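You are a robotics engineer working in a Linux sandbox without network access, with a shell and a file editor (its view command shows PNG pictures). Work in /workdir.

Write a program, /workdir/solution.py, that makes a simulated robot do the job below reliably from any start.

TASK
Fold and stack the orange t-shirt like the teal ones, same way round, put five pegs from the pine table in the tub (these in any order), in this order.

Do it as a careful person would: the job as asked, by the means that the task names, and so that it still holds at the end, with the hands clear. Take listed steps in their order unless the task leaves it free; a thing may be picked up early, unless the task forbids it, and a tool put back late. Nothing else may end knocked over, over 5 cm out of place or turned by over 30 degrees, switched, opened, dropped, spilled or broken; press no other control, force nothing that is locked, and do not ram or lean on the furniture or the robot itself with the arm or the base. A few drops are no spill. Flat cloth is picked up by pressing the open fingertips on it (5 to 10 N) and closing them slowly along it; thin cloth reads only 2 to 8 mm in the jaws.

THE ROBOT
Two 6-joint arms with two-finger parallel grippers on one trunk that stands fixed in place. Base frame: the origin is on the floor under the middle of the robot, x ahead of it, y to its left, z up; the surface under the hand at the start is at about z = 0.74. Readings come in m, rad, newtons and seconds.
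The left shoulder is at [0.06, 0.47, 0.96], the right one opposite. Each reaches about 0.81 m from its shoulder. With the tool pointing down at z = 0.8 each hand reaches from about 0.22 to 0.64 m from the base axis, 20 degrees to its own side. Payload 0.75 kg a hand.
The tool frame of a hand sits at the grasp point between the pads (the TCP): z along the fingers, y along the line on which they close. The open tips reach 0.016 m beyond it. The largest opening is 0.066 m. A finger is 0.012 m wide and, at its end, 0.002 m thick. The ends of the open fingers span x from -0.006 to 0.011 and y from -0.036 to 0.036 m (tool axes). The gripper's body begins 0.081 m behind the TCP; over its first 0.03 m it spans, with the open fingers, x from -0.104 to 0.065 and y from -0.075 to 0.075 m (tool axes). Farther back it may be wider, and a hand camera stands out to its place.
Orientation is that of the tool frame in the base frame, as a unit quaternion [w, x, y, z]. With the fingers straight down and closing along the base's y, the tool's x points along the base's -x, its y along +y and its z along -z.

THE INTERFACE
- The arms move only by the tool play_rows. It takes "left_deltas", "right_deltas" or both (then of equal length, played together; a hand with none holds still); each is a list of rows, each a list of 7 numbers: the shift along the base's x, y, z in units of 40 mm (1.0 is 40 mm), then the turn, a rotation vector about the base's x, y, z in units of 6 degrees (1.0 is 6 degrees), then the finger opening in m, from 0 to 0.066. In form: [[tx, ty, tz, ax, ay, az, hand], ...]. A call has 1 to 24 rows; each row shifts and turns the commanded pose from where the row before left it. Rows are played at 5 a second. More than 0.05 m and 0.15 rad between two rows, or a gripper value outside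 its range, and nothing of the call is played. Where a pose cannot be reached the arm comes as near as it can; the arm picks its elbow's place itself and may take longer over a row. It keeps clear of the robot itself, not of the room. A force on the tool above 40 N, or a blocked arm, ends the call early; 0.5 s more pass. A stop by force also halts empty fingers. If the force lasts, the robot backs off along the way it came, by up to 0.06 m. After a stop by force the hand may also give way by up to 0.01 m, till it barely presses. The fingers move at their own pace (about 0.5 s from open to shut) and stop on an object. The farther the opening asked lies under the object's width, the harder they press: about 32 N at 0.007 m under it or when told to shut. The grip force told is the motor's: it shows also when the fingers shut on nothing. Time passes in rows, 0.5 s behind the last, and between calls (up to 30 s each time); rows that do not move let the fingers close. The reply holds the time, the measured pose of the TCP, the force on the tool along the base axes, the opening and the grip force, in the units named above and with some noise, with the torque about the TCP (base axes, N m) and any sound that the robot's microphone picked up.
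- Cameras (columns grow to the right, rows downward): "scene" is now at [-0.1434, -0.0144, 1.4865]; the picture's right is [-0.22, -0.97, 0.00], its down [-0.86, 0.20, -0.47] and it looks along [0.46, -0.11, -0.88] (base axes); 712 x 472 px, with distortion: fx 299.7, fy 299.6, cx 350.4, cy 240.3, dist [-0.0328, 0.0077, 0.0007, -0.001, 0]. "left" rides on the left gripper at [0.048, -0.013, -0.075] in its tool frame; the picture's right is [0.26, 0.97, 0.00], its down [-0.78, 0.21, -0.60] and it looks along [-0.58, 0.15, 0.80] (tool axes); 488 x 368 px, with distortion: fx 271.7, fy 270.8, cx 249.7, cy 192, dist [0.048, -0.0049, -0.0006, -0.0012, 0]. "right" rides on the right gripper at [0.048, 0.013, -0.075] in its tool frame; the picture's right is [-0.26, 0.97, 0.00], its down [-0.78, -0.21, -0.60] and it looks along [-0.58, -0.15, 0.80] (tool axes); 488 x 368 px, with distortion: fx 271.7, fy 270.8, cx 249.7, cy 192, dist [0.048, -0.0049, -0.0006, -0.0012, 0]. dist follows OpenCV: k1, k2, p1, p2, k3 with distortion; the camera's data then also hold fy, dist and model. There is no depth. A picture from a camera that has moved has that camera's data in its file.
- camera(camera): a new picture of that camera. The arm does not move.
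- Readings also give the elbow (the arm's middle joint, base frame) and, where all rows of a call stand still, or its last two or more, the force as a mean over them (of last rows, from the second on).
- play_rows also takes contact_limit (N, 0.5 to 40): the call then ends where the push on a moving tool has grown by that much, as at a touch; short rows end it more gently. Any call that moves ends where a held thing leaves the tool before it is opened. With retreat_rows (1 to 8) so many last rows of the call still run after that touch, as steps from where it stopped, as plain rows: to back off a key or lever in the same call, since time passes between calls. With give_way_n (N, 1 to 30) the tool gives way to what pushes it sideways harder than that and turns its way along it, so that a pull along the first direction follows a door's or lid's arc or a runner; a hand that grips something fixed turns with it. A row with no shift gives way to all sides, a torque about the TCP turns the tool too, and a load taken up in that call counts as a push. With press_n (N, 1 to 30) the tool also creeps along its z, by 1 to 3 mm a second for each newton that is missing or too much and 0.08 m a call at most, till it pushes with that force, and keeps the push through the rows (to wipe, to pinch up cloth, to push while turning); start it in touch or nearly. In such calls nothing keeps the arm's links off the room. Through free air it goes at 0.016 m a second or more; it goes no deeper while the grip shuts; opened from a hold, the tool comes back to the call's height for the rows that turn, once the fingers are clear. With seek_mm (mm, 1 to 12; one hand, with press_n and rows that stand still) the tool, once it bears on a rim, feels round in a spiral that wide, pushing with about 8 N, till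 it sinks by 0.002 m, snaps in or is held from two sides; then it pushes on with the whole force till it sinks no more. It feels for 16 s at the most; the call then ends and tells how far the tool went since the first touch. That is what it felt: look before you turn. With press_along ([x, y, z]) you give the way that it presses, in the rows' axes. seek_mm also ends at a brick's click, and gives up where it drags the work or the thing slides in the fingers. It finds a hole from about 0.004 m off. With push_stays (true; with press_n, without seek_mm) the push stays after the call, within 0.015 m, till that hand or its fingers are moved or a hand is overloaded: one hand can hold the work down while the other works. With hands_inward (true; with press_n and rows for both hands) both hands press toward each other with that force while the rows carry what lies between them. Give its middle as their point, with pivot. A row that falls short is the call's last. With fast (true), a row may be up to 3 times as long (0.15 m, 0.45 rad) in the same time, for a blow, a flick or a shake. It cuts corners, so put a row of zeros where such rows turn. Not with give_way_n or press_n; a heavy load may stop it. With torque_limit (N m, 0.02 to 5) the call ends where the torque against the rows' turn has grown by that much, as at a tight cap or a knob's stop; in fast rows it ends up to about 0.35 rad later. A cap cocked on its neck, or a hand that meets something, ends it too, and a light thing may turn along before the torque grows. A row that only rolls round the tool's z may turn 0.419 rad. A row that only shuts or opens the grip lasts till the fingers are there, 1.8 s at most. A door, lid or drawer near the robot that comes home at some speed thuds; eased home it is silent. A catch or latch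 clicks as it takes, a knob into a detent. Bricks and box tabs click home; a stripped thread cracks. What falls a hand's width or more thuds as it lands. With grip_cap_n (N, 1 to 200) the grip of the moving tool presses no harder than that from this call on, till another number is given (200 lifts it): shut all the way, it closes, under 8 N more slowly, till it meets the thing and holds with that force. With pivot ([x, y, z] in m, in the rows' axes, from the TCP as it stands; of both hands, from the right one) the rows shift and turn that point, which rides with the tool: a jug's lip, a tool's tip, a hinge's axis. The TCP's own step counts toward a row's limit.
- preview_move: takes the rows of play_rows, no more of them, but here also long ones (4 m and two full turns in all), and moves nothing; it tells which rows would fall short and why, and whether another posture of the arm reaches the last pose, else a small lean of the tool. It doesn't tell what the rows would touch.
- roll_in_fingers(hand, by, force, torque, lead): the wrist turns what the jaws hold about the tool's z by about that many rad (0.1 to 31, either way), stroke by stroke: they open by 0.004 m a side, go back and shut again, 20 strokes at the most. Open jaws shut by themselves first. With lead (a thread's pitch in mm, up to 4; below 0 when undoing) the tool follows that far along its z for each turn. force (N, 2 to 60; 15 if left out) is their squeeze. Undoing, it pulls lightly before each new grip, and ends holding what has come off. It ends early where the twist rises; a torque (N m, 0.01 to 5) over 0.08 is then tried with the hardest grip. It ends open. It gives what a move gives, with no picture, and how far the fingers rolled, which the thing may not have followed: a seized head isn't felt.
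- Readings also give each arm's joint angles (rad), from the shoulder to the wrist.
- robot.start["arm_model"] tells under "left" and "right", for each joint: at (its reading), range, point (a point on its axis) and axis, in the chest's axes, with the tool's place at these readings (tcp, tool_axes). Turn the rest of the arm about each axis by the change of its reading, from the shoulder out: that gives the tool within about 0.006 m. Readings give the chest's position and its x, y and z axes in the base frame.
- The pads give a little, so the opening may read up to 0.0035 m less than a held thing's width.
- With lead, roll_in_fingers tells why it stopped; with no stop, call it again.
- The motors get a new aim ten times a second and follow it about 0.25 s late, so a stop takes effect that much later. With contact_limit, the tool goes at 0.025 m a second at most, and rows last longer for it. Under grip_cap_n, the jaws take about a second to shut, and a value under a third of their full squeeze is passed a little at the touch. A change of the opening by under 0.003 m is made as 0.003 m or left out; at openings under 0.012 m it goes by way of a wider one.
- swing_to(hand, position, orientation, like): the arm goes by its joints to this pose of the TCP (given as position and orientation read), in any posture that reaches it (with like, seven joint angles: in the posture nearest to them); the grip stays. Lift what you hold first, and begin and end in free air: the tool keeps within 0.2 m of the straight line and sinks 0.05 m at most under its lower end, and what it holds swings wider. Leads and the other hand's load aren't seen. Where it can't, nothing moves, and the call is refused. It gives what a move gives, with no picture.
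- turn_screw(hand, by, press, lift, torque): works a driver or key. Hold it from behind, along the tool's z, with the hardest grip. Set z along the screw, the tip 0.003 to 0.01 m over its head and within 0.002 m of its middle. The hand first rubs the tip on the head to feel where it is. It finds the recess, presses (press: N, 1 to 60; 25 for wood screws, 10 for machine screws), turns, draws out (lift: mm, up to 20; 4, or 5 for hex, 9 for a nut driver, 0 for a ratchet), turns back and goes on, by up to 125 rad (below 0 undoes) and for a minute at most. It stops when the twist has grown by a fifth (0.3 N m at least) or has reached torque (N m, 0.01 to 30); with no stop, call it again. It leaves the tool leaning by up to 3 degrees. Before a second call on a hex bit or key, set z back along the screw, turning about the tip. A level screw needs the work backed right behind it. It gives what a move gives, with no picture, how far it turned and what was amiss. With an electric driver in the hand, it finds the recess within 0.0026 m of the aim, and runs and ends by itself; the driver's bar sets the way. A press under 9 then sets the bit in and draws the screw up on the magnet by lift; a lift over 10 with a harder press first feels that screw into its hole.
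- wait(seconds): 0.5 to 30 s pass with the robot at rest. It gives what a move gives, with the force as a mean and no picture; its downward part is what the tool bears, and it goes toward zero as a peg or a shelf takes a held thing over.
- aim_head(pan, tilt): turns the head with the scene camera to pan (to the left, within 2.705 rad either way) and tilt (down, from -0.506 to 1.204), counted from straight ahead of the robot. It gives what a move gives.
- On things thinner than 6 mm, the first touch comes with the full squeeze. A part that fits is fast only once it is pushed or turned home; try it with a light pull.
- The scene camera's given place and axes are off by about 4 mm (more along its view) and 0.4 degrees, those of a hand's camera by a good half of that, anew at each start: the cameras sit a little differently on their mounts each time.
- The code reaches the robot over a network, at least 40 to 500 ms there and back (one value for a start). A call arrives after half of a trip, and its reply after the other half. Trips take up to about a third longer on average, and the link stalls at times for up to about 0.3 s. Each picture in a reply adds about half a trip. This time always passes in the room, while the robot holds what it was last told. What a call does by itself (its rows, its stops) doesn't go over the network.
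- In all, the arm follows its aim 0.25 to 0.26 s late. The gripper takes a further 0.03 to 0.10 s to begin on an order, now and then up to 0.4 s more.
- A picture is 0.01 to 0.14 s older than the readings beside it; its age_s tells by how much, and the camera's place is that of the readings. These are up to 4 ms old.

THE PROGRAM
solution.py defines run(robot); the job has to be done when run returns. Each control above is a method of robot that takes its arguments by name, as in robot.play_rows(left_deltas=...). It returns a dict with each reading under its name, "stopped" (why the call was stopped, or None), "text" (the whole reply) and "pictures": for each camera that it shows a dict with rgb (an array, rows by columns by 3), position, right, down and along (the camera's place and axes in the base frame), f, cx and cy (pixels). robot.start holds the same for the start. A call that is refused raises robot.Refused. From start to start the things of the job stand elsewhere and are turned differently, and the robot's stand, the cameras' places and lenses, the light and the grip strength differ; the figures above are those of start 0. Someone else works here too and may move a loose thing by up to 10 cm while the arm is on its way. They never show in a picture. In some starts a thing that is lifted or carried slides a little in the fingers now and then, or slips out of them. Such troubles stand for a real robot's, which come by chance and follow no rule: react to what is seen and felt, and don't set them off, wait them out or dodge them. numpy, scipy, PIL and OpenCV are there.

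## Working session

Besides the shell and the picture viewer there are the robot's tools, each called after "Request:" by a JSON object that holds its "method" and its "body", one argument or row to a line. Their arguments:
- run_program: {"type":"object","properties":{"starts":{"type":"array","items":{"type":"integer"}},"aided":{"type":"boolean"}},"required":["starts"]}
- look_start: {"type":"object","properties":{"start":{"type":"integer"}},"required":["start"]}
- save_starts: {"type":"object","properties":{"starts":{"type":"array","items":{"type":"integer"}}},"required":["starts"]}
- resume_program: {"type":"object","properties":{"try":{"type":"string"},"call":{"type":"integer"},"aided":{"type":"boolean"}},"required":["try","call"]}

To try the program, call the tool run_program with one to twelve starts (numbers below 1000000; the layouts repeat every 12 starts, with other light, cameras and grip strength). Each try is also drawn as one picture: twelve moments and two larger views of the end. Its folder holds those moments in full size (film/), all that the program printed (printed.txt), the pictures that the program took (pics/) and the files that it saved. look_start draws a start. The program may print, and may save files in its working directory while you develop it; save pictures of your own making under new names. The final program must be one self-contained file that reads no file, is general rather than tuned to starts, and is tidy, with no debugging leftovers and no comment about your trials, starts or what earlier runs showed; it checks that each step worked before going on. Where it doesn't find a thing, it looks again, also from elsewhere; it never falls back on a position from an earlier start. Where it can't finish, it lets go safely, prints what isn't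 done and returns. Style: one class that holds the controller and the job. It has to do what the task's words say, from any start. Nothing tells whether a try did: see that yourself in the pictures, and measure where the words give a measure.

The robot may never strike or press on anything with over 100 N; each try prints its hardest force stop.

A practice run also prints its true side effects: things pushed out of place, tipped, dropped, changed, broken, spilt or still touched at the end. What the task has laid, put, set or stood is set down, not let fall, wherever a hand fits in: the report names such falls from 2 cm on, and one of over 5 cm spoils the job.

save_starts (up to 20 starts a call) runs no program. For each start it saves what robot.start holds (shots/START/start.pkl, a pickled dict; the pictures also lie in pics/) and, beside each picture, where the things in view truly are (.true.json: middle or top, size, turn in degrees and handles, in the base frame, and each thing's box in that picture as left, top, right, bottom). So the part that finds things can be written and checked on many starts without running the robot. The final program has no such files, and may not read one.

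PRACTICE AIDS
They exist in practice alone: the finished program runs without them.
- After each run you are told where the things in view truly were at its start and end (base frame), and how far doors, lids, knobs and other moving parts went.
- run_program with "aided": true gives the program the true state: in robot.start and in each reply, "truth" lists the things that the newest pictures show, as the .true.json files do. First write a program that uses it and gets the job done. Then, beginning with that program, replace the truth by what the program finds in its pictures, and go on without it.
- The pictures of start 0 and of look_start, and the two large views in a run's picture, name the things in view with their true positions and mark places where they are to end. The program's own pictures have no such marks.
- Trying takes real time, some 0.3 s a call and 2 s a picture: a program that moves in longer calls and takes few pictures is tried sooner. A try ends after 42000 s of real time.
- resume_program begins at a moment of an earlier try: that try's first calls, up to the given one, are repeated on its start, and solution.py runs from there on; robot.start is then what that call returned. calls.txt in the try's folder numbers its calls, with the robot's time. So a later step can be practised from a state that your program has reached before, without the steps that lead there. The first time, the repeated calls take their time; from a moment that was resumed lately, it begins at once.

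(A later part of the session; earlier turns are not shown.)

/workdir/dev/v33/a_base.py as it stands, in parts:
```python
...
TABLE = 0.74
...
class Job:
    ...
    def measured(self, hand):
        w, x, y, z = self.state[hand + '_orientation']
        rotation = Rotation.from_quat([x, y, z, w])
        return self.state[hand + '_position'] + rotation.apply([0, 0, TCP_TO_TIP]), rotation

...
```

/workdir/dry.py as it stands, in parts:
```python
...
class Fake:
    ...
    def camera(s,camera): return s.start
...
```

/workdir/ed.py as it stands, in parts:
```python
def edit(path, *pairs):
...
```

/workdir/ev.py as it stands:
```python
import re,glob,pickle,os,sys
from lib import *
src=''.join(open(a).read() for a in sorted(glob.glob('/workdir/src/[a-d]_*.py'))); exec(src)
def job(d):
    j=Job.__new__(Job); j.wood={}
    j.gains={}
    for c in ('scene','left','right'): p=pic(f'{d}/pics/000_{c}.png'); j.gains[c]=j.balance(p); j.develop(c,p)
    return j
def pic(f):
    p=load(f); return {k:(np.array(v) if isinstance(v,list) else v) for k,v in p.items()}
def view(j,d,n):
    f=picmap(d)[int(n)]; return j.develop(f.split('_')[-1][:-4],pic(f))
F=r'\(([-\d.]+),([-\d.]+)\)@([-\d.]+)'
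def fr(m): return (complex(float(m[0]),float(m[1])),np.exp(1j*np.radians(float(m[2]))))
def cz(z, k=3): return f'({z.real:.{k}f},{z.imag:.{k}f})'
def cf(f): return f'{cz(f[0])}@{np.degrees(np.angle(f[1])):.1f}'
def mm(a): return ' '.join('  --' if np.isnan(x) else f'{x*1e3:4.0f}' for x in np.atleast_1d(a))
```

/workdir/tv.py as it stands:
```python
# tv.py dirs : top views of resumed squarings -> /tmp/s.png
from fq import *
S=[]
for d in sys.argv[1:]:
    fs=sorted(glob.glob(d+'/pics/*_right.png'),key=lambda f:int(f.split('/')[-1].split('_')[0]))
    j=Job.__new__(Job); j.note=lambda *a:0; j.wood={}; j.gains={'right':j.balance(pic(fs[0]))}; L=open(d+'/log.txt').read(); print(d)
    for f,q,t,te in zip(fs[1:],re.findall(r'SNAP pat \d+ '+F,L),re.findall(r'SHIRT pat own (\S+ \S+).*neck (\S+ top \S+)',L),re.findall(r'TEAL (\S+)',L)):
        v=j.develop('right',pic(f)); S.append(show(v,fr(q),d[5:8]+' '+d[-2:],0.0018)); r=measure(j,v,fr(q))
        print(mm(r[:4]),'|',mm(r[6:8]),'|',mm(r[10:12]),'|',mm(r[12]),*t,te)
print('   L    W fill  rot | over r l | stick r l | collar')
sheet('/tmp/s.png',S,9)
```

```bash
cd /workdir && cat src/a_base.py
```

```text
"""Fold the orange t-shirt, stack it on the teal pile, then put five pegs in the tub.

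Points and directions on the table are complex numbers (x + iy in the base frame) and heights
count from the table top. A frame is (origin, direction); on the shirt the real axis runs from the
hem to the collar. A hand's pose is (fingertip position, rotation, opening).
"""
import re

import cv2
import numpy as np
from scipy.spatial.transform import Rotation

TABLE = 0.74
HANDS = ('left', 'right')
SIDE = {'left': 1, 'right': -1}
SHOULDER = {'left': 0.06 + 0.47j, 'right': 0.06 - 0.47j}
SHOULDER_Z, UPPER_ARM, FOREARM, WRIST_TO_TIP, TCP_TO_TIP = 0.96, 0.3059, 0.2999, 0.2157, 0.016
# The widest opening (m), and the angle at which a finger thickens behind its tip (rad).
OPEN, FINGER_WEDGE = 0.066, 0.37
# How far friction keeps the wrist, the elbow, the shoulder and the waist behind their commands (rad).
PLAY = np.array([0.01, 0.017, 0.017, 0.007])
# Where to look from: the head's pan and tilt, and places for the hands' cameras.
GAZES = ((-0.2, 0.92), (-0.55, 1.0), (0.25, 0.9))
LOOKOUTS = {'left': (0.3 + 0.15j, 0.3 + 0.4j, 0.6 + 0.3j), 'right': (0.42 - 0.2j, 0.42 - 0.55j)}
DOWN = Rotation.from_matrix(np.diag([-1.0, 1.0, -1.0]))
# The table's colour in white light: the logarithms of its red, green and blue over its green.
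PINE = np.array([0.12, 0.0, -0.265])
# With so much added to its values, a colour cast scales the dark and the bright parts of a picture alike.
TOE = 14

# The left half of the flat shirt's outline, from the middle of the hem to the middle of the neck.
HEM, ARMPIT, CUFF_LOW, CUFF_HIGH = 0.1665j, 0.268 + 0.1665j, 0.253 + 0.203j, 0.347 + 0.257j
SEAM, NECK_SIDE, NECK = 0.41 + 0.142j, 0.452 + 0.055j, 0.435 + 0j
FLAT = np.array([0, HEM, ARMPIT, CUFF_LOW, CUFF_HIGH, SEAM, NECK_SIDE, NECK])
# The folded shirt: half its width, its length, its far corner, and the height of the pile.
HALF_WIDTH, LENGTH, CORNER, PILE_TOP = 0.0945, 0.229, 0.433, 0.042
CREASE, MIDDLE = NECK_SIDE.real - LENGTH, NECK_SIDE.real - LENGTH / 2
# The left half of the outline with that side folded in, and with the hem folded up too.
STRIP = np.array([0, 1j * HALF_WIDTH, CORNER + 1j * HALF_WIDTH, NECK_SIDE, NECK])
PACKET = STRIP + [CREASE, CREASE, 0, 0, 0]
# How far ahead of the robot the lifted hem is held, and the collar then lies.
HEM_X, COLLAR_X = 0.2, 0.49
# How far from the shirt's middle line each corner of the hem is laid.
HEM_HALF = {'left': 0.055, 'right': 0.054}
# The towed shirt has turned over after so many centimetres, and it pivots so far (m) behind the hand.
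FLIPPED, TRAIL = 35, 0.124
PEG_LENGTH, PEG_HEIGHT = 0.072, 0.016
TUB_SIDE, TUB_HEIGHT = 0.11, 0.045
TUB = TUB_SIDE / 2 * np.array([-1 + 1j, 1 + 1j, 1 - 1j, -1 - 1j, -1 + 1j])


def unit(z):
    return z / np.abs(z)


def dot(a, b):
    return (a * np.conj(b)).real


def mirror(z, side):
    """A point given as on the left, taken to that side."""
    return np.real(z) + 1j * side * np.imag(z)


def place(frame, z):
    """From the frame to the table."""
    return frame[0] + frame[1] * z


def local(frame, z):
    """From the table to the frame."""
    return (z - frame[0]) / frame[1]


def xyz(z, height):
    return np.stack(np.broadcast_arrays(np.real(z), np.imag(z), TABLE + np.asarray(height)), -1)


def flat(point):
    return point[..., 0] + 1j * point[..., 1]


def tool(facing, lean=0j):
    """Fingers down and closing across `facing`, then tilted by |lean| rad to point along `lean`."""
    return (Rotation.from_rotvec([np.imag(lean), -np.real(lean), 0])
            * Rotation.from_euler('z', np.angle(facing)) * DOWN)


def posture(rotation):
    """The facing and the lean from which `tool` makes this rotation."""
    fingers = rotation.apply([0, 0, 1])
    lean = flat(fingers) / np.sinc(np.arccos(min(1, -fingers[2])) / np.pi)
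    return -flat((DOWN * tool(1, lean).inv() * rotation).apply([1, 0, 0])), lean


def joints(hand, tip, rotation):
    """Angles, places and axes of the wrist, the elbow, the shoulder and the waist for a pose."""
    shoulder, fingers = xyz(SHOULDER[hand], SHOULDER_Z - TABLE), rotation.apply([0, 0, 1])
    wrist = tip - WRIST_TO_TIP * fingers
    span, out = np.linalg.norm(wrist - shoulder), unit(flat(wrist - shoulder))
    bend = np.arccos(min(1, (UPPER_ARM ** 2 + span ** 2 - FOREARM ** 2) / (2 * UPPER_ARM * span)))
    pitch = np.arccos((wrist - shoulder)[2] / span) - bend
    elbow = shoulder + UPPER_ARM * np.array([out.real * np.sin(pitch), out.imag * np.sin(pitch), np.cos(pitch)])
    hinge, level = np.cross(wrist - elbow, fingers), [-out.imag, out.real, 0]
    angles = [np.arctan2(np.linalg.norm(hinge), (wrist - elbow) @ fingers), 2 * bend, pitch, np.angle(out)]
    axes = [hinge / (np.linalg.norm(hinge) + 1e-3), level, level, [0, 0, 1]]
    return np.array(angles), [wrist, elbow, shoulder, shoulder], np.array(axes)


def between(hand, a, b, f):
    """The pose at a share of the way between two others; the wrist never turns through its stop."""
    yaws, leans = [], []
    for tip, rotation, _ in (a, b):
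        (facing, lean), outward = posture(rotation), flat(tip) - SHOULDER[hand]
        yaws.append(np.angle(outward) + np.angle(facing / outward))
        leans.append(lean)
    return a[0] + f * (b[0] - a[0]), tool(np.exp(1j * np.dot(yaws, [1 - f, f])), np.dot(leans, [1 - f, f])), b[2]


def withdrawn(pose, rise):
    """The pose drawn back along the fingers till it is so much higher."""
    fingers = pose[1].apply([0, 0, 1])
    return pose[0] + rise * fingers / fingers[2], pose[1], pose[2]


def border(corners, step=0.012):
    """Points along a line of corners, with the normals to its left."""
    points, normals = [], []
    for a, b in zip(corners[:-1], corners[1:]):
        n = max(1, int(abs(b - a) / step))
        points += [a + (b - a) * (k + 0.5) / n for k in range(n)]
        normals += [1j * unit(b - a)] * n
    return np.array(points), np.array(normals)


def both_sides(left, right=None):
    """The whole outline from its left half and its right half (given as on the left)."""
    return np.r_[left, np.conj(left if right is None else right)[-2::-1]]


def half(corners, side):
    """A piece of the left outline, or the same piece of the right one."""
    return mirror(np.array(corners), side)[::side]


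def packet_slack(points, normals):
    """A folded shirt may be wider and longer than it should."""
    return [np.abs(normals.imag) > 0.99, np.abs(normals.imag) < 0.99]


class Job:
    """The controller of arms and cameras, and the steps of the job."""

    def __init__(self, robot):
        self.robot = robot
        self.state = robot.start
        self.command = {hand: (*self.measured(hand), OPEN) for hand in HANDS}
        self.sent = dict(self.command)
        self.lead = {hand: np.zeros(4) for hand in HANDS}
        self.gains, self.wood, self.gaze, self.adrift = {}, {}, None, set()
        for camera, picture in robot.start['pictures'].items():
            self.develop(camera, picture)

    # ------------------------------------------------------------------ arms

    def measured(self, hand):
        w, x, y, z = self.state[hand + '_orientation']
        rotation = Rotation.from_quat([x, y, z, w])
        return self.state[hand + '_position'] + rotation.apply([0, 0, TCP_TO_TIP]), rotation

    def lag(self, hand):
        """How far the soft arm has stayed behind its command."""
        return self.command[hand][0] - self.measured(hand)[0]

    def opening(self, hand):
        return self.state[hand + '_opening']

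    def shifted(self, hand, by=0j, up=0.0, opening=None):
        tip, rotation, now = self.command[hand]
        return tip + [np.real(by), np.imag(by), up], rotation, now if opening is None else opening

    @staticmethod
    def reaches(hand, tip, rotation):
        wrist, elbow, shoulder, _ = joints(hand, tip, rotation)[0]
        return wrist < 2.12 and elbow > 0.62 and shoulder < 1.38

    def lean_for(self, hand, point, heights, lean=0j, along=None):
        """`lean`, with as much added outward (or along a given line) as the arm needs to get there."""
        outward = unit(point - SHOULDER[hand])
        way = outward if along is None else along * np.sign(dot(along, outward))
        for _ in range(90):
            rotation = tool(1, lean)
            if all(self.reaches(hand, xyz(point, h), rotation) for h in heights):
                break
            lean = lean + 0.02 * way
            lean *= min(1, 0.85 / max(abs(lean), 1e-6))
        return lean

    def aim(self, hand, point, height, facing, opening, lean=0j):
        """A pose that the arm can reach, with the fingertips at that place."""
        lean = self.lean_for(hand, point, (height, height - 0.012), lean)
        return xyz(point, height), tool(facing, lean), opening

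    def steps(self, paths, step):
        """Cuts the hands' ways through their poses into rows that they take together.

        A row holds for each hand the pose wanted, the pose to send and the joints' lead: each joint
        is sent ahead, the way it moves, by as much as its friction will hold it back.
        """
        def advance(hand, state, pose):
            angles, pivots, axes = joints(hand, *pose[:2])
            lead = np.clip(state[2] + 3 * (angles - joints(hand, *state[0][:2])[0]), -PLAY, PLAY)
            tip, rotation, opening = pose
            for pivot, turn in zip(pivots, Rotation.from_rotvec(axes * lead[:, None])):
                tip, rotation = pivot + turn.apply(tip - pivot), turn * rotation
            return pose, (tip, rotation, opening), lead

        def short_enough(a, b):
            return (np.linalg.norm(b[0][0] - a[0][0]) <= step + 1e-6 and np.linalg.norm(b[1][0] - a[1][0]) < 0.047
                    and (b[1][1] * a[1][1].inv()).magnitude() < 0.148)

        rows = [{hand: (self.command[hand], self.sent[hand], self.lead[hand]) for hand in paths}]
        for poses in zip(*paths.values()):
            first, done, stride = rows[-1], 0.0, 1.0
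            while done < 1:
                f = min(1.0, done + stride)
                row = {hand: advance(hand, rows[-1][hand], between(hand, first[hand][0], pose, f))
                       for hand, pose in zip(paths, poses)}
                if stride < 1e-3 or all(short_enough(rows[-1][hand], row[hand]) for hand in paths):
                    rows.append(row)
                    done, stride = f, stride * 1.4
                else:
                    stride *= 0.8
        return rows[1:]

    def deltas(self, paths):
        """The arguments of play_rows for these poses."""
        arguments = {}
        for hand, path in paths.items():
            poses = [self.sent[hand], *path]
            tcp = [tip - rotation.apply([0, 0, TCP_TO_TIP]) for tip, rotation, _ in poses]
            arguments[hand + '_deltas'] = [
                np.r_[(tcp[k + 1] - tcp[k]) / 0.04, (pose[1] * poses[k][1].inv()).as_rotvec() / np.radians(6),
                      pose[2]].tolist() for k, pose in enumerate(path)]
        return arguments

    def move(self, paths, step=0.04, **options):
        """Takes the hands through their poses together. False if they didn't get to the end."""
        rows, misses = self.steps(paths, step), 0
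        while rows and misses < 4:
            batch = {hand: [row[hand][1] for row in rows[:24]] for hand in paths}
            self.state = self.robot.play_rows(**self.deltas(batch), **options)
            short = re.findall(r'(left|right) hand out of reach\D*(\d+)(?:.*?short by ([\d.]+) m)?', self.state['text'])
            played = min(24, len(rows), *(int(row) for _, row, _ in short))
            for hand in paths:
                self.command[hand], self.sent[hand], self.lead[hand] = rows[played - 1][hand]
                if self.state['stopped']:
                    tip, rotation = self.measured(hand)
                    self.start_anew(hand, tip + [0, 0, 0.008], rotation)
            if self.state['stopped']:
                return False
            for hand, _, gap in short:
                tip, rotation, _ = self.sent[hand]
                back = self.measured(hand)[0] - tip
                self.start_anew(hand, tip + back * min(1, float(gap or 1) / np.linalg.norm(back)), rotation)
            rows, misses = rows[played:], misses + bool(short)
            if short:
                rows = self.steps({hand: [row[hand][0] for row in rows] for hand in paths}, step)
        return not rows

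    def start_anew(self, hand, tip, rotation):
        """Takes this for the arm's command after a move that was cut short; `park` makes it exact again."""
        self.command[hand] = self.sent[hand] = (tip, rotation, self.command[hand][2])
        self.lead[hand] = np.zeros(4)
        self.adrift.add(hand)

    def go(self, hand, *poses, step=0.04, **options):
        return self.move({hand: poses}, step, **options)

    def lifted(self, hand, height):
        """The hand's pose raised to this height, drawn in a little if the arm is stretched."""
        tip, rotation, opening = self.command[hand]
        point = flat(tip)
        while not self.reaches(hand, xyz(point, height), rotation) and abs(point - SHOULDER[hand]) > 0.3:
            point -= 0.005 * unit(point - SHOULDER[hand])
        return xyz(point, max(height, tip[2] - TABLE)), rotation, opening

    def park(self, *hands):
        """Takes the hands out of the scene camera's way."""
        rests = {hand: self.aim(hand, 0.26 + 0.48j * SIDE[hand], 0.28, 1, OPEN) for hand in hands}
        for step in (0.045, 0.02, 0.01, 0.01):
            away = [hand for hand in hands if not np.allclose(rests[hand][0], self.command[hand][0])]
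            if self.move({hand: [self.lifted(hand, 0.14), rests[hand]] for hand in away}, step):
                break
        else:
            raise RuntimeError('an arm is blocked')
        for hand in self.adrift & set(hands):
            tip, rotation, _ = rests[hand]
            self.state = self.robot.swing_to(hand=hand, position=(tip - rotation.apply([0, 0, TCP_TO_TIP])).tolist(),
                                             orientation=np.roll(rotation.as_quat(), 1).tolist(),
                                             like=list(self.state[hand + '_joint angles']))
            self.start_anew(hand, *(self.measured(hand) if self.state['stopped'] else (tip, rotation)))
            self.adrift.remove(hand)

    def watch(self, hand, point, height, distance, facing=1):
        """A hand camera's picture of a place, from as nearly above as the arm can get."""
        side = SIDE[hand]
        for tilt in np.arange(0, 1.2, 0.04):
            rotation = tool(facing, facing * (-0.47 - 0.11j * side) + tilt * unit(point - SHOULDER[hand]))
            camera = xyz(point, height) - distance * rotation.apply([-0.45, 0.11 * side, 0.886])
            tip = camera - rotation.apply([0.048, -0.013 * side, -0.091])
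            if self.reaches(hand, tip, rotation):
                break
        self.go(hand, self.lifted(hand, 0.14), (tip, rotation, OPEN), step=0.045)
        return self.photo(hand)

    @staticmethod
    def stiffness(hand, point):
        """How hard the arm presses down there for each metre that its command lies deeper."""
        return 1400 * (0.47 / np.clip(abs(point - SHOULDER[hand]), 0.24, 0.6)) ** 1.5

    def press(self, targets, force):
        """Sets the fingertips down from just above: targets gives each hand's point and height."""
        paths = {}
        for hand, (point, height) in targets.items():
            tip = xyz(point, height + 0.002 - force / self.stiffness(hand, point))
            paths[hand] = [(tip + self.lag(hand) * [0.35, 0.35, 1], *self.command[hand][1:])]
        self.move(paths, 0.012)
        for _ in range(4):
            missing = {hand: force + 5 - self.state[hand + '_contact_force'][2] for hand in targets}
            deeper = {hand: min(need / self.stiffness(hand, targets[hand][0]), 0.006)
                      for hand, need in missing.items() if need > 3}
            if not deeper:
                break
            self.move({hand: [self.shifted(hand, up=-depth)] for hand, depth in deeper.items()})

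    # ------------------------------------------------------------------ cameras

    @staticmethod
    def balance(picture):
        """Gains that undo a camera's colour cast: whatever that is, the pine is the yellowest thing in view."""
        rgb = cv2.blur(picture['rgb'].astype(np.float32), (5, 5))[::3, ::3].reshape(-1, 3) + TOE
        rgb = rgb[rgb[:, 1] > 0.45 * np.percentile(rgb[:, 1], 95)]
        hues = np.log(rgb / rgb[:, 1:2])
        tint = hues @ [1, 0, 2]
        wood = np.median(hues[tint <= np.percentile(tint, 12)], axis=0)
        for _ in range(3):
            wood = np.median(hues[np.abs(hues - wood).max(axis=1) < 0.13], axis=0)
        return np.exp(PINE - wood).astype(np.float32)

    def develop(self, camera, picture):
        """Adds 'tone': redness, blueness and brightness of each pixel against the bare table."""
        if camera not in self.gains:
            self.gains[camera] = self.balance(picture)
        rgb = np.maximum((picture['rgb'].astype(np.float32) + TOE) * self.gains[camera] - TOE, 0)
        rgb = cv2.GaussianBlur(rgb, (0, 0), 0.6 if camera == 'scene' else 1.0) + 4
        red, blue, light = np.log(rgb[..., 0] / rgb[..., 1]), np.log(rgb[..., 2] / rgb[..., 1]), rgb.mean(-1)
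        wood = (blue < -0.14) & (red > -0.05) & (red < 0.32) & (light > 0.4 * np.percentile(light, 90))
        if wood.mean() > 0.05:
            self.wood[camera] = [np.median(channel[wood]) for channel in (red, blue, light)]
        red0, blue0, light0 = self.wood.get(camera, (PINE[0], PINE[2], np.percentile(light, 80)))
        tone = np.dstack([red - red0, blue - blue0, light / light0])
        return dict(picture, camera=camera, tone=tone.astype(np.float32))

    def photo(self, camera):
        return self.develop(camera, self.robot.camera(camera=camera)['pictures'][camera])

    @staticmethod
    def sample(view, points, height):
        """The tones that the picture shows at a 2-D array of table points; black where it has none."""
        ray = xyz(points, height) - view['position']
        depth = np.maximum(ray @ view['along'], 1e-3)
        x, y = ray @ view['right'] / depth, ray @ view['down'] / depth
        k1, k2, p1, p2, k3 = view['dist']
        r = np.minimum(x * x + y * y, 3)
        gain = 1 + r * (k1 + r * (k2 + r * k3))
        column = view['f'] * (x * gain + 2 * p1 * x * y + p2 * (r + 2 * x * x)) + view['cx']
        row = view['fy'] * (y * gain + p1 * (r + 2 * y * y) + 2 * p2 * x * y) + view['cy']
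        tone = cv2.remap(view['tone'], column.astype(np.float32), row.astype(np.float32), cv2.INTER_LINEAR,
                         borderValue=(-0.15, 0.3, 0))
        return tone[..., 0], tone[..., 1], tone[..., 2]

    def colour(self, view, name, points, height):
        """How much each point has of that colour (1 is all of it), and whether anything hides it."""
        red, blue, light = self.sample(view, points, height)
        amount = {'orange': (red + 0.6 * np.minimum(blue + 0.12, 0)) / 0.4,
                  'teal': np.minimum(-red / 0.66, (0.95 - blue) / 0.4),
                  'blue': np.minimum(blue - 0.25, -2.5 * red) / 0.6,
                  'white': np.minimum(np.minimum(blue / 0.27, (0.6 - blue) / 0.27), light / 1.1)}[name]
        hidden = (light < 0.12) | (light < 0.6) & (blue > 0.16) & (red > -0.35)
        return amount, hidden | (name == 'white') & (blue > 0.6)

    def edges(self, view, name, points, normals, height, reach):
        """How far along each normal the colour ends; NaN where no clear edge is seen."""
        pitch, clear = (0.001, 7) if view['camera'] == 'scene' else (0.0005, 8)
        t = np.arange(-reach - clear * pitch, reach + clear * pitch, pitch)
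        amount, hidden = self.colour(view, name, points[:, None] + t * normals[:, None], np.reshape(height, (-1, 1)))
        found = np.full(len(points), np.nan)
        for i, (a, unseen) in enumerate(zip(amount, hidden)):
            drops = np.nonzero((a[clear:-clear - 1] >= 0.5) & (a[clear + 1:-clear] < 0.5))[0] + clear
            for k in sorted(drops, key=lambda j: abs(t[j])):
                if (a[k - clear:k - 3] > 0.6).all() and (a[k + 4:k + clear + 1] < 0.45).all() and not unseen[k + clear]:
                    found[i] = t[k] + pitch * (a[k] - 0.5) / (a[k] - a[k + 1])
                    break
        return found

    @staticmethod
    def skyline(view, points, normals, low, high):
        """The height at which the camera sees an edge: its foot if it faces the camera, else its top."""
        toward = dot(normals, flat(np.array(view['position'])) - points) / (view['position'][2] - TABLE)
        return np.interp(toward, [-0.15, 0.15], [high, low])

    @staticmethod
    def solve(design, gaps, damping):
        """Damped least squares that gives little weight to outliers."""
        weights = np.ones(len(gaps))
        for _ in range(8):
            x = np.linalg.solve((design.T * weights) @ design + np.diag(damping), (design.T * weights) @ gaps)
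            weights = 1 / (1 + ((design @ x - gaps) / 0.003) ** 2)
        return x

    def fit(self, view, name, frame, corners, heights, slack=lambda points, normals: []):
        """Fits an outline to the picture. `slack` gives ways in which it may swell along its normals.

        Returns the frame, how far it swelled in each way, and the share of the outline that matched.
        """
        points, normals = border(corners)
        swell = np.reshape(slack(points, normals), (-1, len(points))).T.astype(float)
        sizes, match = np.zeros(swell.shape[1]), 0.0
        for reach in (0.045, 0.03, 0.02, 0.012, 0.012):
            p, n = place(frame, points + normals * (swell @ sizes)), frame[1] * normals
            gaps = self.edges(view, name, p, n, self.skyline(view, p, n, *heights), reach)
            seen, centre = ~np.isnan(gaps), p.mean()
            if seen.sum() < 8:
                return frame, sizes, 0.0
            design = np.c_[n.real, n.imag, dot(1j * (p - centre), n), swell][seen]
            x = self.solve(design, gaps[seen], [0.05, 0.05, 5e-4] + [0.05] * len(sizes))
            turn = np.exp(1j * x[2])
            frame = (centre + x[0] + 1j * x[1] + (frame[0] - centre) * turn, frame[1] * turn)
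            sizes, match = sizes + x[3:], (np.abs(design @ x - gaps[seen]) < 0.007).sum() / len(points)
        return frame, sizes, match

    def offset(self, view, name, points, normals, heights, reach=0.03):
        """How far these points of an edge lie from where they are expected, and the normals of those seen."""
        offset = 0j
        if not len(points):
            return offset, normals
        for span in (reach, reach / 2, 0.01):
            gaps = self.edges(view, name, points + offset, normals, self.skyline(view, points, normals, *heights), span)
            seen = ~np.isnan(gaps)
            offset += complex(*self.solve(np.c_[normals.real, normals.imag][seen], gaps[seen], [0.2, 0.2]))
        return offset, normals[seen]

    def peek(self, hand, name, corners, heights):
        """How far a piece of outline near the fingers lies from where it is expected, or None."""
        offset, seen = self.offset(self.photo(hand), name, *border(corners, 0.005), heights)
        return offset if len(seen) >= 5 else None

    @staticmethod
    def grid(centre, half_x, half_y, pitch):
        """Table points as an image: rows run along x, columns along y."""
        return centre + np.arange(-half_x, half_x, pitch)[:, None] + 1j * np.arange(-half_y, half_y, pitch)

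    def mask(self, view, name, points, height):
        """1 where the points have that colour, -1 where they have another, 0 where they are hidden."""
        amount, hidden = self.colour(view, name, points, height)
        return np.where(hidden, 0, np.where(amount > 0.5, 1, -1)).astype(np.float32)

    @staticmethod
    def search(mask, points, corners, turns, rim=0):
        """The frame that lays an outline best on the mask, and how well (1 at best).

        Colour within `rim` pixels around the outline counts against it.
        """
        pitch = (points[1, 0] - points[0, 0]).real
        centre = complex(corners.real.max() + corners.real.min(), 0) / 2
        size = int(np.abs(corners - centre).max() / pitch) + rim + 2
        inside, outside = np.pad(mask, size), np.pad(np.maximum(mask, 0), size)
        best = (-np.inf, None)
        for direction in np.exp(1j * np.asarray(turns)):
            shape = (corners - centre) * direction / pitch + size * (1 + 1j)
            template = np.zeros((2 * size + 1,) * 2, np.float32)
            cv2.fillPoly(template, [np.round(np.c_[shape.imag, shape.real] * 16).astype(np.int32)], 1, shift=4)
            scores = cv2.matchTemplate(inside, template, cv2.TM_CCORR)
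            if rim:
                ring = cv2.dilate(template, np.ones((2 * rim + 1,) * 2)) - template
                scores -= cv2.matchTemplate(outside, ring, cv2.TM_CCORR)
            _, score, _, (column, row) = cv2.minMaxLoc(scores / template.sum())
            if score > best[0]:
                best = (score, (points[row, column] - centre * direction, direction))
        return best[1], best[0]

    def survey(self, gaze=GAZES[0]):
        """A picture of the table with both hands out of the way."""
        self.park(*HANDS)
        if gaze != self.gaze:
            self.state, self.gaze = self.robot.aim_head(pan=gaze[0], tilt=gaze[1]), gaze
        return self.photo('scene')

    def locate(self, what, hand, finder, *details):
        """Looks from one place after another till the finder sees its thing. Gives the picture too."""
        for place_to_look in GAZES + LOOKOUTS[hand]:
            view = self.survey(place_to_look) if place_to_look in GAZES else self.watch(hand, place_to_look, 0, 0.45)
            found = finder(view, *details)
            if found:
                return view, found
        raise RuntimeError(f'{what} could not be found')
```

```bash
cd /workdir && ls src; cat src/v30.py; cat mk.py; cat src/z*.py 2>/dev/null | head -220; sed -n '203,220p' runs/085_start900003/calls.txt
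```

```text
a_base.py
b_shirt.py
c_pegs.py
v12.py
v13.py
v14.py
v15.py
v16.py
v17.py
v18.py
v19.py
v20.py
v21.py
v22.py
v23.py
v24.py
v25.py
v27.py
v28.py
v29.py
v30.py
vr.py
vt.py
z_dev.py
BASE = dict(only='shirt')
def variant(n):
    return {}
import sys,glob,pickle,os
c='dev/starts.pkl'
S=pickle.load(open(c,'rb')) if os.path.exists(c) else {}
for f in glob.glob('shots/*/start.pkl'):
    n=int(f.split('/')[1])
    if n not in S.values(): S[tuple(pickle.load(open(f,'rb'))['right_position'])]=n
pickle.dump(S,open(c,'wb'))
parts=sorted(glob.glob('src/[a-d]_*.py'))+['src/z_dev.py','src/'+sys.argv[1]]
open('solution.py','w').write(''.join(open(a).read() for a in parts)+f'\nSTART={S!r}\n')
compile(open('solution.py').read(),'s','exec')


import time
LOG = open('log.txt', 'w')
def say(*a): print(*a, file=LOG, flush=True)
def cz(z, k=3): return f'({z.real:.{k}f},{z.imag:.{k}f})'
def cf(f): return f'{cz(f[0])}@{np.degrees(np.angle(f[1])):.1f}'
class Budget(BaseException): pass
class Spy:
    inject = None
    def __init__(s, robot): s.robot, s.start, s.Refused, s.n, s.truth, s.t0 = robot, robot.start, robot.Refused, 0, {}, time.time()
    def __getattr__(s, name):
        def call(*a, **k):
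            if name != 'preview_move': s.n += 1
            if s.n > 560 or time.time() - s.t0 > 5400: raise Budget()
            if name == 'play_rows' and s.inject:
                hands, frac = s.inject; s.inject = None
                keys = [q for q in k if q.endswith('_deltas')]; n = len(k[keys[0]]); i = min(n - 1, int(frac * n))
                for q in keys:
                    k[q] = k[q][:min(i, 18) + 1]
                    k[q] += [[0] * 6 + [o * (q[0] in hands)] for o in (0.03, 0.03, 0.03, 0, 0)]
                say('   SLIP', s.n, hands, i, n)
                return dict(s.robot.play_rows(**k), stopped='forced slip')
            r = getattr(s.robot, name)(*a, **k)
            for t in r.get('truth') or []:
                s.truth[t['name'] + ('2' if t['name'].startswith('folded') and t['centre'][2] > 0.76 else '')] = t
            return r
        return call
class Dev(Job):
    V = {}; count = 0
    def square_up(s, pile, *a):
        try: super().square_up(pile, *a)
        finally: s.survey(); s.note('stacked'); s.note('end', pile)
    def patting(s):
        pile, seen, offset, top = s.V['pats']
        pile, seen = [(f[0], np.exp(1j * np.radians(f[1]))) for f in (pile, seen)]
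        s.adrift = set(HANDS); s.survey(); s.note('end', pile)
        if top: s.flatten = lambda p: top
        Job.square_up(s, pile, seen, (pile[0] + offset, pile[1]))
    def onepeg(s):
        s.adrift = set(HANDS); view, tub = s.locate('the tub', 'left', s.find_tub)
        for _ in range(2):
            loose = s.find_pegs(view, tub); say(loose)
            if s.take_peg(min(loose, key=lambda peg: abs(peg[0] - SHOULDER['left'])), tub) and s.store_peg(tub, 4, 0.004): break
            view = s.survey()
        s.survey()
    def park(s, *hands):
        a = s.adrift & set(hands); super().park(*hands)
        for h in a: say('   SWING', h, np.round(s.lag(h) * 1e3), s.state[h + '_joint angles'], s.state['stopped'])
    def move(s, paths, step=0.04, **o):
        import sys
        f = sys._getframe(1)
        while f.f_code.co_name in ('go', 'carry', '<lambda>', '<genexpr>'): f = f.f_back
        c = s.__dict__.setdefault('calls', {}); who = f.f_code.co_name; c[who] = c.get(who, -1) + 1
        for fn, nth, hands, frac in s.V.get('slips', ()):
            if (fn, nth) == (who, c[who]): s.robot.inject = (hands, frac)
        ok = super().move(paths, step, **o)
        for h in paths:
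            r = s.state; z = s.measured(h)[1].apply([0, 0, 1])
            say(f"{f.f_code.co_name:9.9s} #{s.robot.n} t={r['time_s']:.0f}/{time.time()-s.robot.t0:.0f} {h[0]} tip={np.round(s.measured(h)[0]-[0,0,TABLE],3).tolist()} lag={np.round(s.lag(h)*1e3).astype(int).tolist()} L={np.degrees(np.arccos(min(1, -z[2]))):.0f} F={np.round(r[h+'_contact_force']).astype(int).tolist()} o={r[h+'_opening']*1e3:.1f} g={r[h+'_gripper_force']:.0f} {r['stopped'] or ''}".replace(', ', ','))
        for l in s.state['text'].split('\n') if paths else ():
            if 'short' in l or 'sound' in l or 'heard' in l: say('   !!', l[:200])
        return ok
    def offset(s, view, name, points, normals, *a, **k):
        e, seen = super().offset(view, name, points, normals, *a, **k); N = np.c_[seen.real, seen.imag]
        say('   PEEK', f'#{s.robot.n}', view['camera'], name, len(points), np.round(np.linalg.eigvalsh(N.T @ N)).astype(int).tolist(), cz(e * 1e3, 1)); return e, seen
    def find(s, view, name, *a, **k):
        r = super().find(view, name, *a, **k)
        say('   FIND', f'#{s.robot.n}', view['camera'], name, *((cf(r[0]), 'mid', cz(place(r[0], MIDDLE)), np.round(r[1] * 1e3).tolist()) if r else ['None']), s.q); return r
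    def note(s, tag, frame=None, *more):
        if tag.startswith('find'): s.q = tag[5:]; return
        if tag == 'carry':
            say('   SNAP carry', s.robot.n); frame = s.pile; s.count += 1
            if s.count == s.V.get('quit'): raise Budget()
        if frame is None: say('   NOTE', f'#{s.robot.n}', tag); return
        if tag == 'goal': say('   GOAL', cf(more[0])); return
        if tag == 'pat': say('   SNAP pat', s.robot.n, cf(more[0]))
        if tag == 'top': say('   SNAP', tag, s.robot.n, cf(frame), 'drift', cz(more[0] * 1e3, 0))
        t = s.robot.truth.get('orange t-shirt')
        uv = lambda p: cz(local(frame, complex(*p[:2])))[:-1] + f',{p[2]-TABLE:.3f})'
        if t: say('   SHIRT', tag, 'own', *map(uv, t['own_corners']), 'neck', uv(t['neck']), f"top {t['top_z']-TABLE:.3f} mid", uv(t['centre']))
        if tag in ('end', 'packet') and t: say('   CORNERS', tag, *map(uv, t['corners']))
        if tag in ('carry', 'pat'):
            for k, t in s.robot.truth.items():
                if k.startswith('folded') and k.endswith('2'): say('   TEAL', uv(t['centre']), 'hand', uv(s.measured('right')[0]))
        if tag == 'end':
            for k, t in s.robot.truth.items():
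                if k.startswith('folded'): say('   PILE', uv(t['centre']), round(t['yaw'] + 90 - np.degrees(np.angle(frame[1])), 1))
        if tag in ('strip', 'packet'):
            s.watch('right', place(frame, MIDDLE if tag == 'packet' else 0.21), 0.01, 0.46 if tag == 'strip' else 0.36, frame[1])
            say('   SNAP', tag, s.robot.n, cf(frame))
        if tag == 'strip': s.park('right')
        if tag == 'packet': s.pile = more[0]
def run(robot):
    n = START.get(tuple(robot.start['right_position']))
    job = Dev(Spy(robot)); job.V = variant(n); say(n, job.V); job.V = {**BASE, **job.V}
    try: getattr(job, job.V.get('only', 'run'))()
    except Budget: say('BUDGET')
    except RuntimeError as e: print(e)
203 321.4 s play_rows
204 323.0 s play_rows
205 324.7 s play_rows
206 328.1 s play_rows
207 328.3 s camera
208 332.2 s play_rows
209 333.8 s play_rows
210 334.0 s camera
211 335.2 s play_rows
212 335.4 s camera
213 336.8 s play_rows
214 339.2 s play_rows
215 340.0 s play_rows
216 341.2 s play_rows
217 345.3 s play_rows
218 346.2 s swing_to
219 346.4 s camera
220 350.2 s play_rows
```

```bash
cd /workdir && cat fq.py; cat mkfinal.py; cat tv.sh; cat ed.py
```

```text
# fq.py prefix : measures of unaided runs from their pictures -> /tmp/e.png (pile), /tmp/t.png (tub), /tmp/s.png (all top views)
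from ev import *
def tops(d):
    j=job(d); m=picmap(d); R=[n for n in m if 'right' in m[n]]; pos={n:np.array(json.load(open(m[n][:-3]+'json'))['position']) for n in R}
    T=[n for n in R if np.linalg.norm(pos[n]-pos[R[-1]])<0.025]
    j.note=lambda *a:0; s=max(n for n in m if 'scene' in m[n] and n<T[0]); pile=j.find_pile(view(j,d,s))[0]
    return j,T,j.find_pile(view(j,d,T[0]),pile)[0],m
def measure(j,v,f):
    G=j.grid(MIDDLE+0j,0.17,0.16,0.001)
    m=j.mask(v,'orange',place(f,G),0.056); o=cv2.morphologyEx((m>0).astype(np.uint8),cv2.MORPH_OPEN,np.ones((4,4)))
    c=max(cv2.findContours(o,cv2.RETR_EXTERNAL,cv2.CHAIN_APPROX_NONE)[0],key=cv2.contourArea); o[:]=0; cv2.drawContours(o,[c],-1,1,-1)
    h=np.zeros_like(o); cv2.drawContours(h,[cv2.convexHull(c)],-1,1,-1); o|=h&cv2.dilate((m==0).astype(np.uint8),np.ones((5,5)))
    z=G[o>0]-MIDDLE
    an=np.radians(np.arange(-20,20,.5)); ar=[np.ptp((z*np.exp(-1j*t)).real)*np.ptp((z*np.exp(-1j*t)).imag) for t in an]; t=an[np.argmin(ar)]; w=z*np.exp(-1j*t)
    def edge(a,b):
        k=np.round(b*1e3).astype(int); k-=k.min(); e=np.full(k.max()+1,-1.); np.maximum.at(e,k,a); return e.max()-np.median(e[len(e)//10:-len(e)//10])
    try: c=j.collar_offset(v,f)
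    except RuntimeError: c=np.nan+0j
    return [np.ptp(w.real),np.ptp(w.imag),len(z)*1e-6/min(ar)/10,np.degrees(t)/1e3,-z.real.min()-.1145,z.real.max()-.1145,-z.imag.min()-.0945,z.imag.max()-.0945,
            edge(-w.real,w.imag),edge(w.real,w.imag),edge(-w.imag,w.real),edge(w.imag,w.real),c.imag,c.real]
def show(v,f,tag,res):
    im=ortho_frame(v,[f[0].real,f[0].imag],[f[1].real,f[1].imag],0.795,0.18,0.5,-.15,.15,res).astype(np.float32); im=np.clip(im*200/np.percentile(im[...,0],90),0,255).astype(np.uint8)
    P=both_sides(PACKET); cv2.polylines(im,[np.round(np.c_[(.15-P.imag)/res,(.5-P.real)/res]).astype(np.int32)],True,(0,255,255),1); cv2.putText(im,tag,(3,14),0,0.5,(0,0,255),2); return im
def sheet(name,ims,cols):
    ims=ims+[np.zeros_like(ims[0])]*(-len(ims)%cols); save(name,np.vstack([np.hstack(ims[i:i+cols]) for i in range(0,len(ims),cols)]))
if __name__=='__main__':
    E,U,S,R=[],[],[],[]
    for d in sorted(glob.glob(f'runs/{sys.argv[1]}_*')):
        st=d.split('start')[1]
        try: j,T,f,m=tops(d); v=view(j,d,T[-1]); r=measure(j,v,f)
        except Exception as e: print(st,'no top view',e); continue
        R.append(r); print(st,mm(r[:4]),'|',mm(r[4:8]),'|',mm(r[8:12]),'|',mm(r[12:]),len(T)-1,open(d+'/printed.txt').read().strip()[:80])
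        E.append(show(v,f,st,0.0014)); S+=[show(view(j,d,n),f,f'{st[-2:]} #{n}',0.002) for n in T[1:]]
        v=view(j,d,max(n for n in m if 'scene' in m[n])); t=j.find_tub(v)
        im=ortho(v,0.76,0.18,0.86,-0.14,0.5,0.0028).astype(np.float32); U.append(np.clip(im*200/np.percentile(im[...,0],90),0,255).astype(np.uint8))
    for fn in (np.median,np.std): r=fn(R,axis=0); print('      ',mm(r[:4]),'|',mm(r[4:8]),'|',mm(r[8:12]),'|',mm(r[12:]))
    print('          L    W fill  rot | over: near far r l  | stick near far r l  | collar v,u looks')
    sheet('/tmp/e.png',E,6); sheet('/tmp/t.png',U,6); sheet('/tmp/s.png',S,11)
import glob
s=''.join(open(a).read() for a in sorted(glob.glob('src/[a-d]_*.py')))
s=''.join(l for l in s.splitlines(True) if 'self.note(' not in l).rstrip()+'\n\n\ndef run(robot):\n    Job(robot).run()\n'
compile(s,'s','exec'); open('solution.py','w').write(s)
for i,l in enumerate(s.split('\n'),1):
    if len(l)>120: print(i,len(l),l)
print(s.count('\n'),'lines')
D=$(ls -d runs/* | sort | tail -$1); python3 tv.py $D; for d in $D; do grep -hE "stroke" $d/log.txt | grep -v "^pat.*0.1[234][0-9]*\]" | grep -v "^pat.*0.0[23][0-9]*\] " | cut -c1-100; done
def edit(path, *pairs):
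    s=open(path).read()
    for a,b in zip(pairs[::2],pairs[1::2]):
        if isinstance(a,tuple):
            assert s.count(a[0])==1,(s.count(a[0]),a[0]); i=s.index(a[0]); k=s.index(a[1],i+1) if a[1] else len(s); s=s[:i]+b+s[k:]
        else:
            assert s.count(a)==1,(s.count(a),a); s=s.replace(a,b)
    open(path,'w').write(s)
```

```bash
cd /workdir && python3 - <<'E'
from ed import edit
s=open('src/z_dev.py').read()
if "s.V.get('snap'" not in s:
    edit('src/z_dev.py', "        for l in s.state['text'].split('\\n') if paths else ():",
     "        if who in s.V.get('snap', ()) and paths and s.measured('left')[0][2] < TABLE + 0.025: s.robot.camera(camera='left')\n        for l in s.state['text'].split('\\n') if paths else ():")
E
bash rs.sh v30.py "only='onepeg',snap=('press','take_peg')"
```

```text
(no output)
```

Request:
{"method": "resume_program", "body": {
  "try": "085_start900003",
  "call": 207
}}

```text
start 900003: the program ran to its end; ended at 368 s after 31 calls; force stops 0; side effects: none; picture: runs/086_start900003/film.png
truly, at the start (base frame, m): orange t-shirt middle [0.506, -0.167, 0.742], its own corners (two of the hem, then the upper outer ends) [[0.296, -0.361, 0.742], [0.256, -0.03, 0.742], [0.59, 0.097, 0.743], [0.65, -0.404, 0.743]], the middle of its top edge [0.707, -0.143, 0.742], 100% lying open; peg middle [0.361, 0.118, 0.748], turned 0.0 degrees; peg tub top [0.693, 0.413, 0.744], turned 105.0 degrees; peg middle [0.285, 0.066, 0.748], turned -93.0 degrees; peg middle [0.308, 0.221, 0.748], turned 75.0 degrees; peg middle [0.645, 0.145, 0.748], turned -155.0 degrees; peg middle [0.531, 0.215, 0.748], turned -158.0 degrees; tub middle [0.693, 0.413, 0.762], turned 105.0 degrees
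truly, at the end (base frame, m): orange t-shirt middle [0.493, -0.54, 0.797], its own corners (two of the hem, then the upper outer ends) [[0.568, -0.511, 0.794], [0.531, -0.611, 0.792], [0.552, -0.502, 0.79], [0.533, -0.602, 0.799]], the middle of its top edge [0.6, -0.553, 0.765], 25% lying open; peg tub top [0.693, 0.413, 0.744], turned 105.0 degrees; peg middle [0.694, 0.424, 0.752], turned -78.0 degrees; peg middle [0.674, 0.423, 0.752], turned -75.0 degrees; peg middle [0.707, 0.429, 0.768], turned 102.0 degrees; peg middle [0.575, 0.181, 0.748], turned -161.0 degrees; folded teal t-shirt middle [0.482, -0.532, 0.771], turned -98.0 degrees; folded teal t-shirt middle [0.489, -0.536, 0.75], turned -102.0 degrees
```

```bash
cd /workdir && cat runs/086_start900003/log.txt; ls runs/086_start900003/pics | grep png
```

```text
None {'only': 'onepeg', 'snap': ('press', 'take_peg')}
park      #1 t=330/1 l tip=[0.26,0.48,0.28] lag=[0,0,0] L=0 F=[-10,2,-5] o=65.5 g=0 
park      #1 t=330/1 r tip=[0.258,-0.477,0.277] lag=[2,-3,3] L=0 F=[0,-2,9] o=65.5 g=0 
   SWING left [-0.  0.  0.] [-0.049, -0.529, 0.0, 2.147, 0.0, 1.522, -0.054] None
   SWING right [ 3. -1.  4.] [-0.045, -0.529, 0.0, 2.157, -0.002, 1.524, -0.049] None
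   NOTE #5 scene tub 0.703+0.424j 0.92
[(np.complex128(0.6465185878517412+0.15094186199505344j), np.complex128(0.8956516859210727+0.4447561775925548j))]
take_peg  #6 t=337/8 l tip=[0.64,0.15,0.103] lag=[7,1,17] L=24 F=[-20,12,2] o=65.5 g=0 
take_peg  #7 t=338/10 l tip=[0.636,0.152,0.028] lag=[10,-1,22] L=24 F=[5,-3,5] o=65.5 g=0 
   NOTE #8 peg False 1 (-3-9j)
take_peg  #9 t=339/11 l tip=[0.628,0.148,0.02] lag=[7,1,17] L=26 F=[-19,11,5] o=42.7 g=0 
   NOTE #11 peg True 1 (-1-0j)
press     #12 t=341/13 l tip=[0.642,0.141,0.011] lag=[8,1,13] L=26 F=[-30,15,8] o=42.7 g=0 
take_peg  #14 t=343/16 l tip=[0.649,0.14,0.016] lag=[1,2,7] L=27 F=[-24,12,9] o=4.9 g=21 
take_peg  #16 t=345/20 l tip=[0.649,0.141,0.016] lag=[1,1,7] L=27 F=[-10,5,0] o=43.0 g=0 
take_peg  #18 t=347/22 l tip=[0.637,0.149,0.058] lag=[9,-4,32] L=24 F=[25,-14,-6] o=43.0 g=0 
park      #19 t=351/25 l tip=[0.256,0.481,0.276] lag=[4,-1,4] L=1 F=[11,-1,4] o=65.8 g=0 
[(np.complex128(0.6566605039013225+0.1367048402727293j), np.complex128(0.8897573442279866+0.4564338598223844j))]
take_peg  #21 t=355/29 l tip=[0.652,0.136,0.103] lag=[4,1,17] L=29 F=[-26,16,0] o=65.8 g=0 
take_peg  #22 t=356/31 l tip=[0.646,0.138,0.029] lag=[11,-2,21] L=29 F=[5,-2,5] o=65.8 g=0 
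   NOTE #23 peg False 1 (-6-9j)
slide     #24 t=360/34 l tip=[0.67,0.112,0.018] lag=[10,0,21] L=43 F=[-21,11,8] o=29.7 g=0 
press     #25 t=361/35 l tip=[0.681,0.11,0.018] lag=[2,2,9] L=45 F=[-21,11,9] o=29.7 g=0 
slide     #27 t=363/39 l tip=[0.592,0.159,0.018] lag=[5,1,9] L=44 F=[14,-10,-2] o=29.7 g=0 
slide     #28 t=364/40 l tip=[0.585,0.165,0.046] lag=[12,-5,26] L=41 F=[13,-6,-10] o=29.7 g=0 
park      #29 t=368/43 l tip=[0.256,0.481,0.274] lag=[4,-1,6] L=1 F=[10,-2,2] o=65.8 g=0 
242_scene.png
247_scene.png
250_left.png
252_left.png
253_left.png
255_left.png
257_left.png
259_left.png
263_scene.png
266_left.png
269_left.png
273_scene.png
274_scene.png
```

```bash
cd /workdir && python3 - <<'E'
import cv2,numpy as np
d='runs/086_start900003/pics/'
n=['250_left','253_left','255_left','257_left','259_left','269_left']
ims=[cv2.resize(cv2.imread(d+k+'.png'),(488,368)) for k in n]
cv2.imwrite('/tmp/p.png',np.vstack([np.hstack(ims[:3]),np.hstack(ims[3:])]))
E
```

```text
(no output)
```

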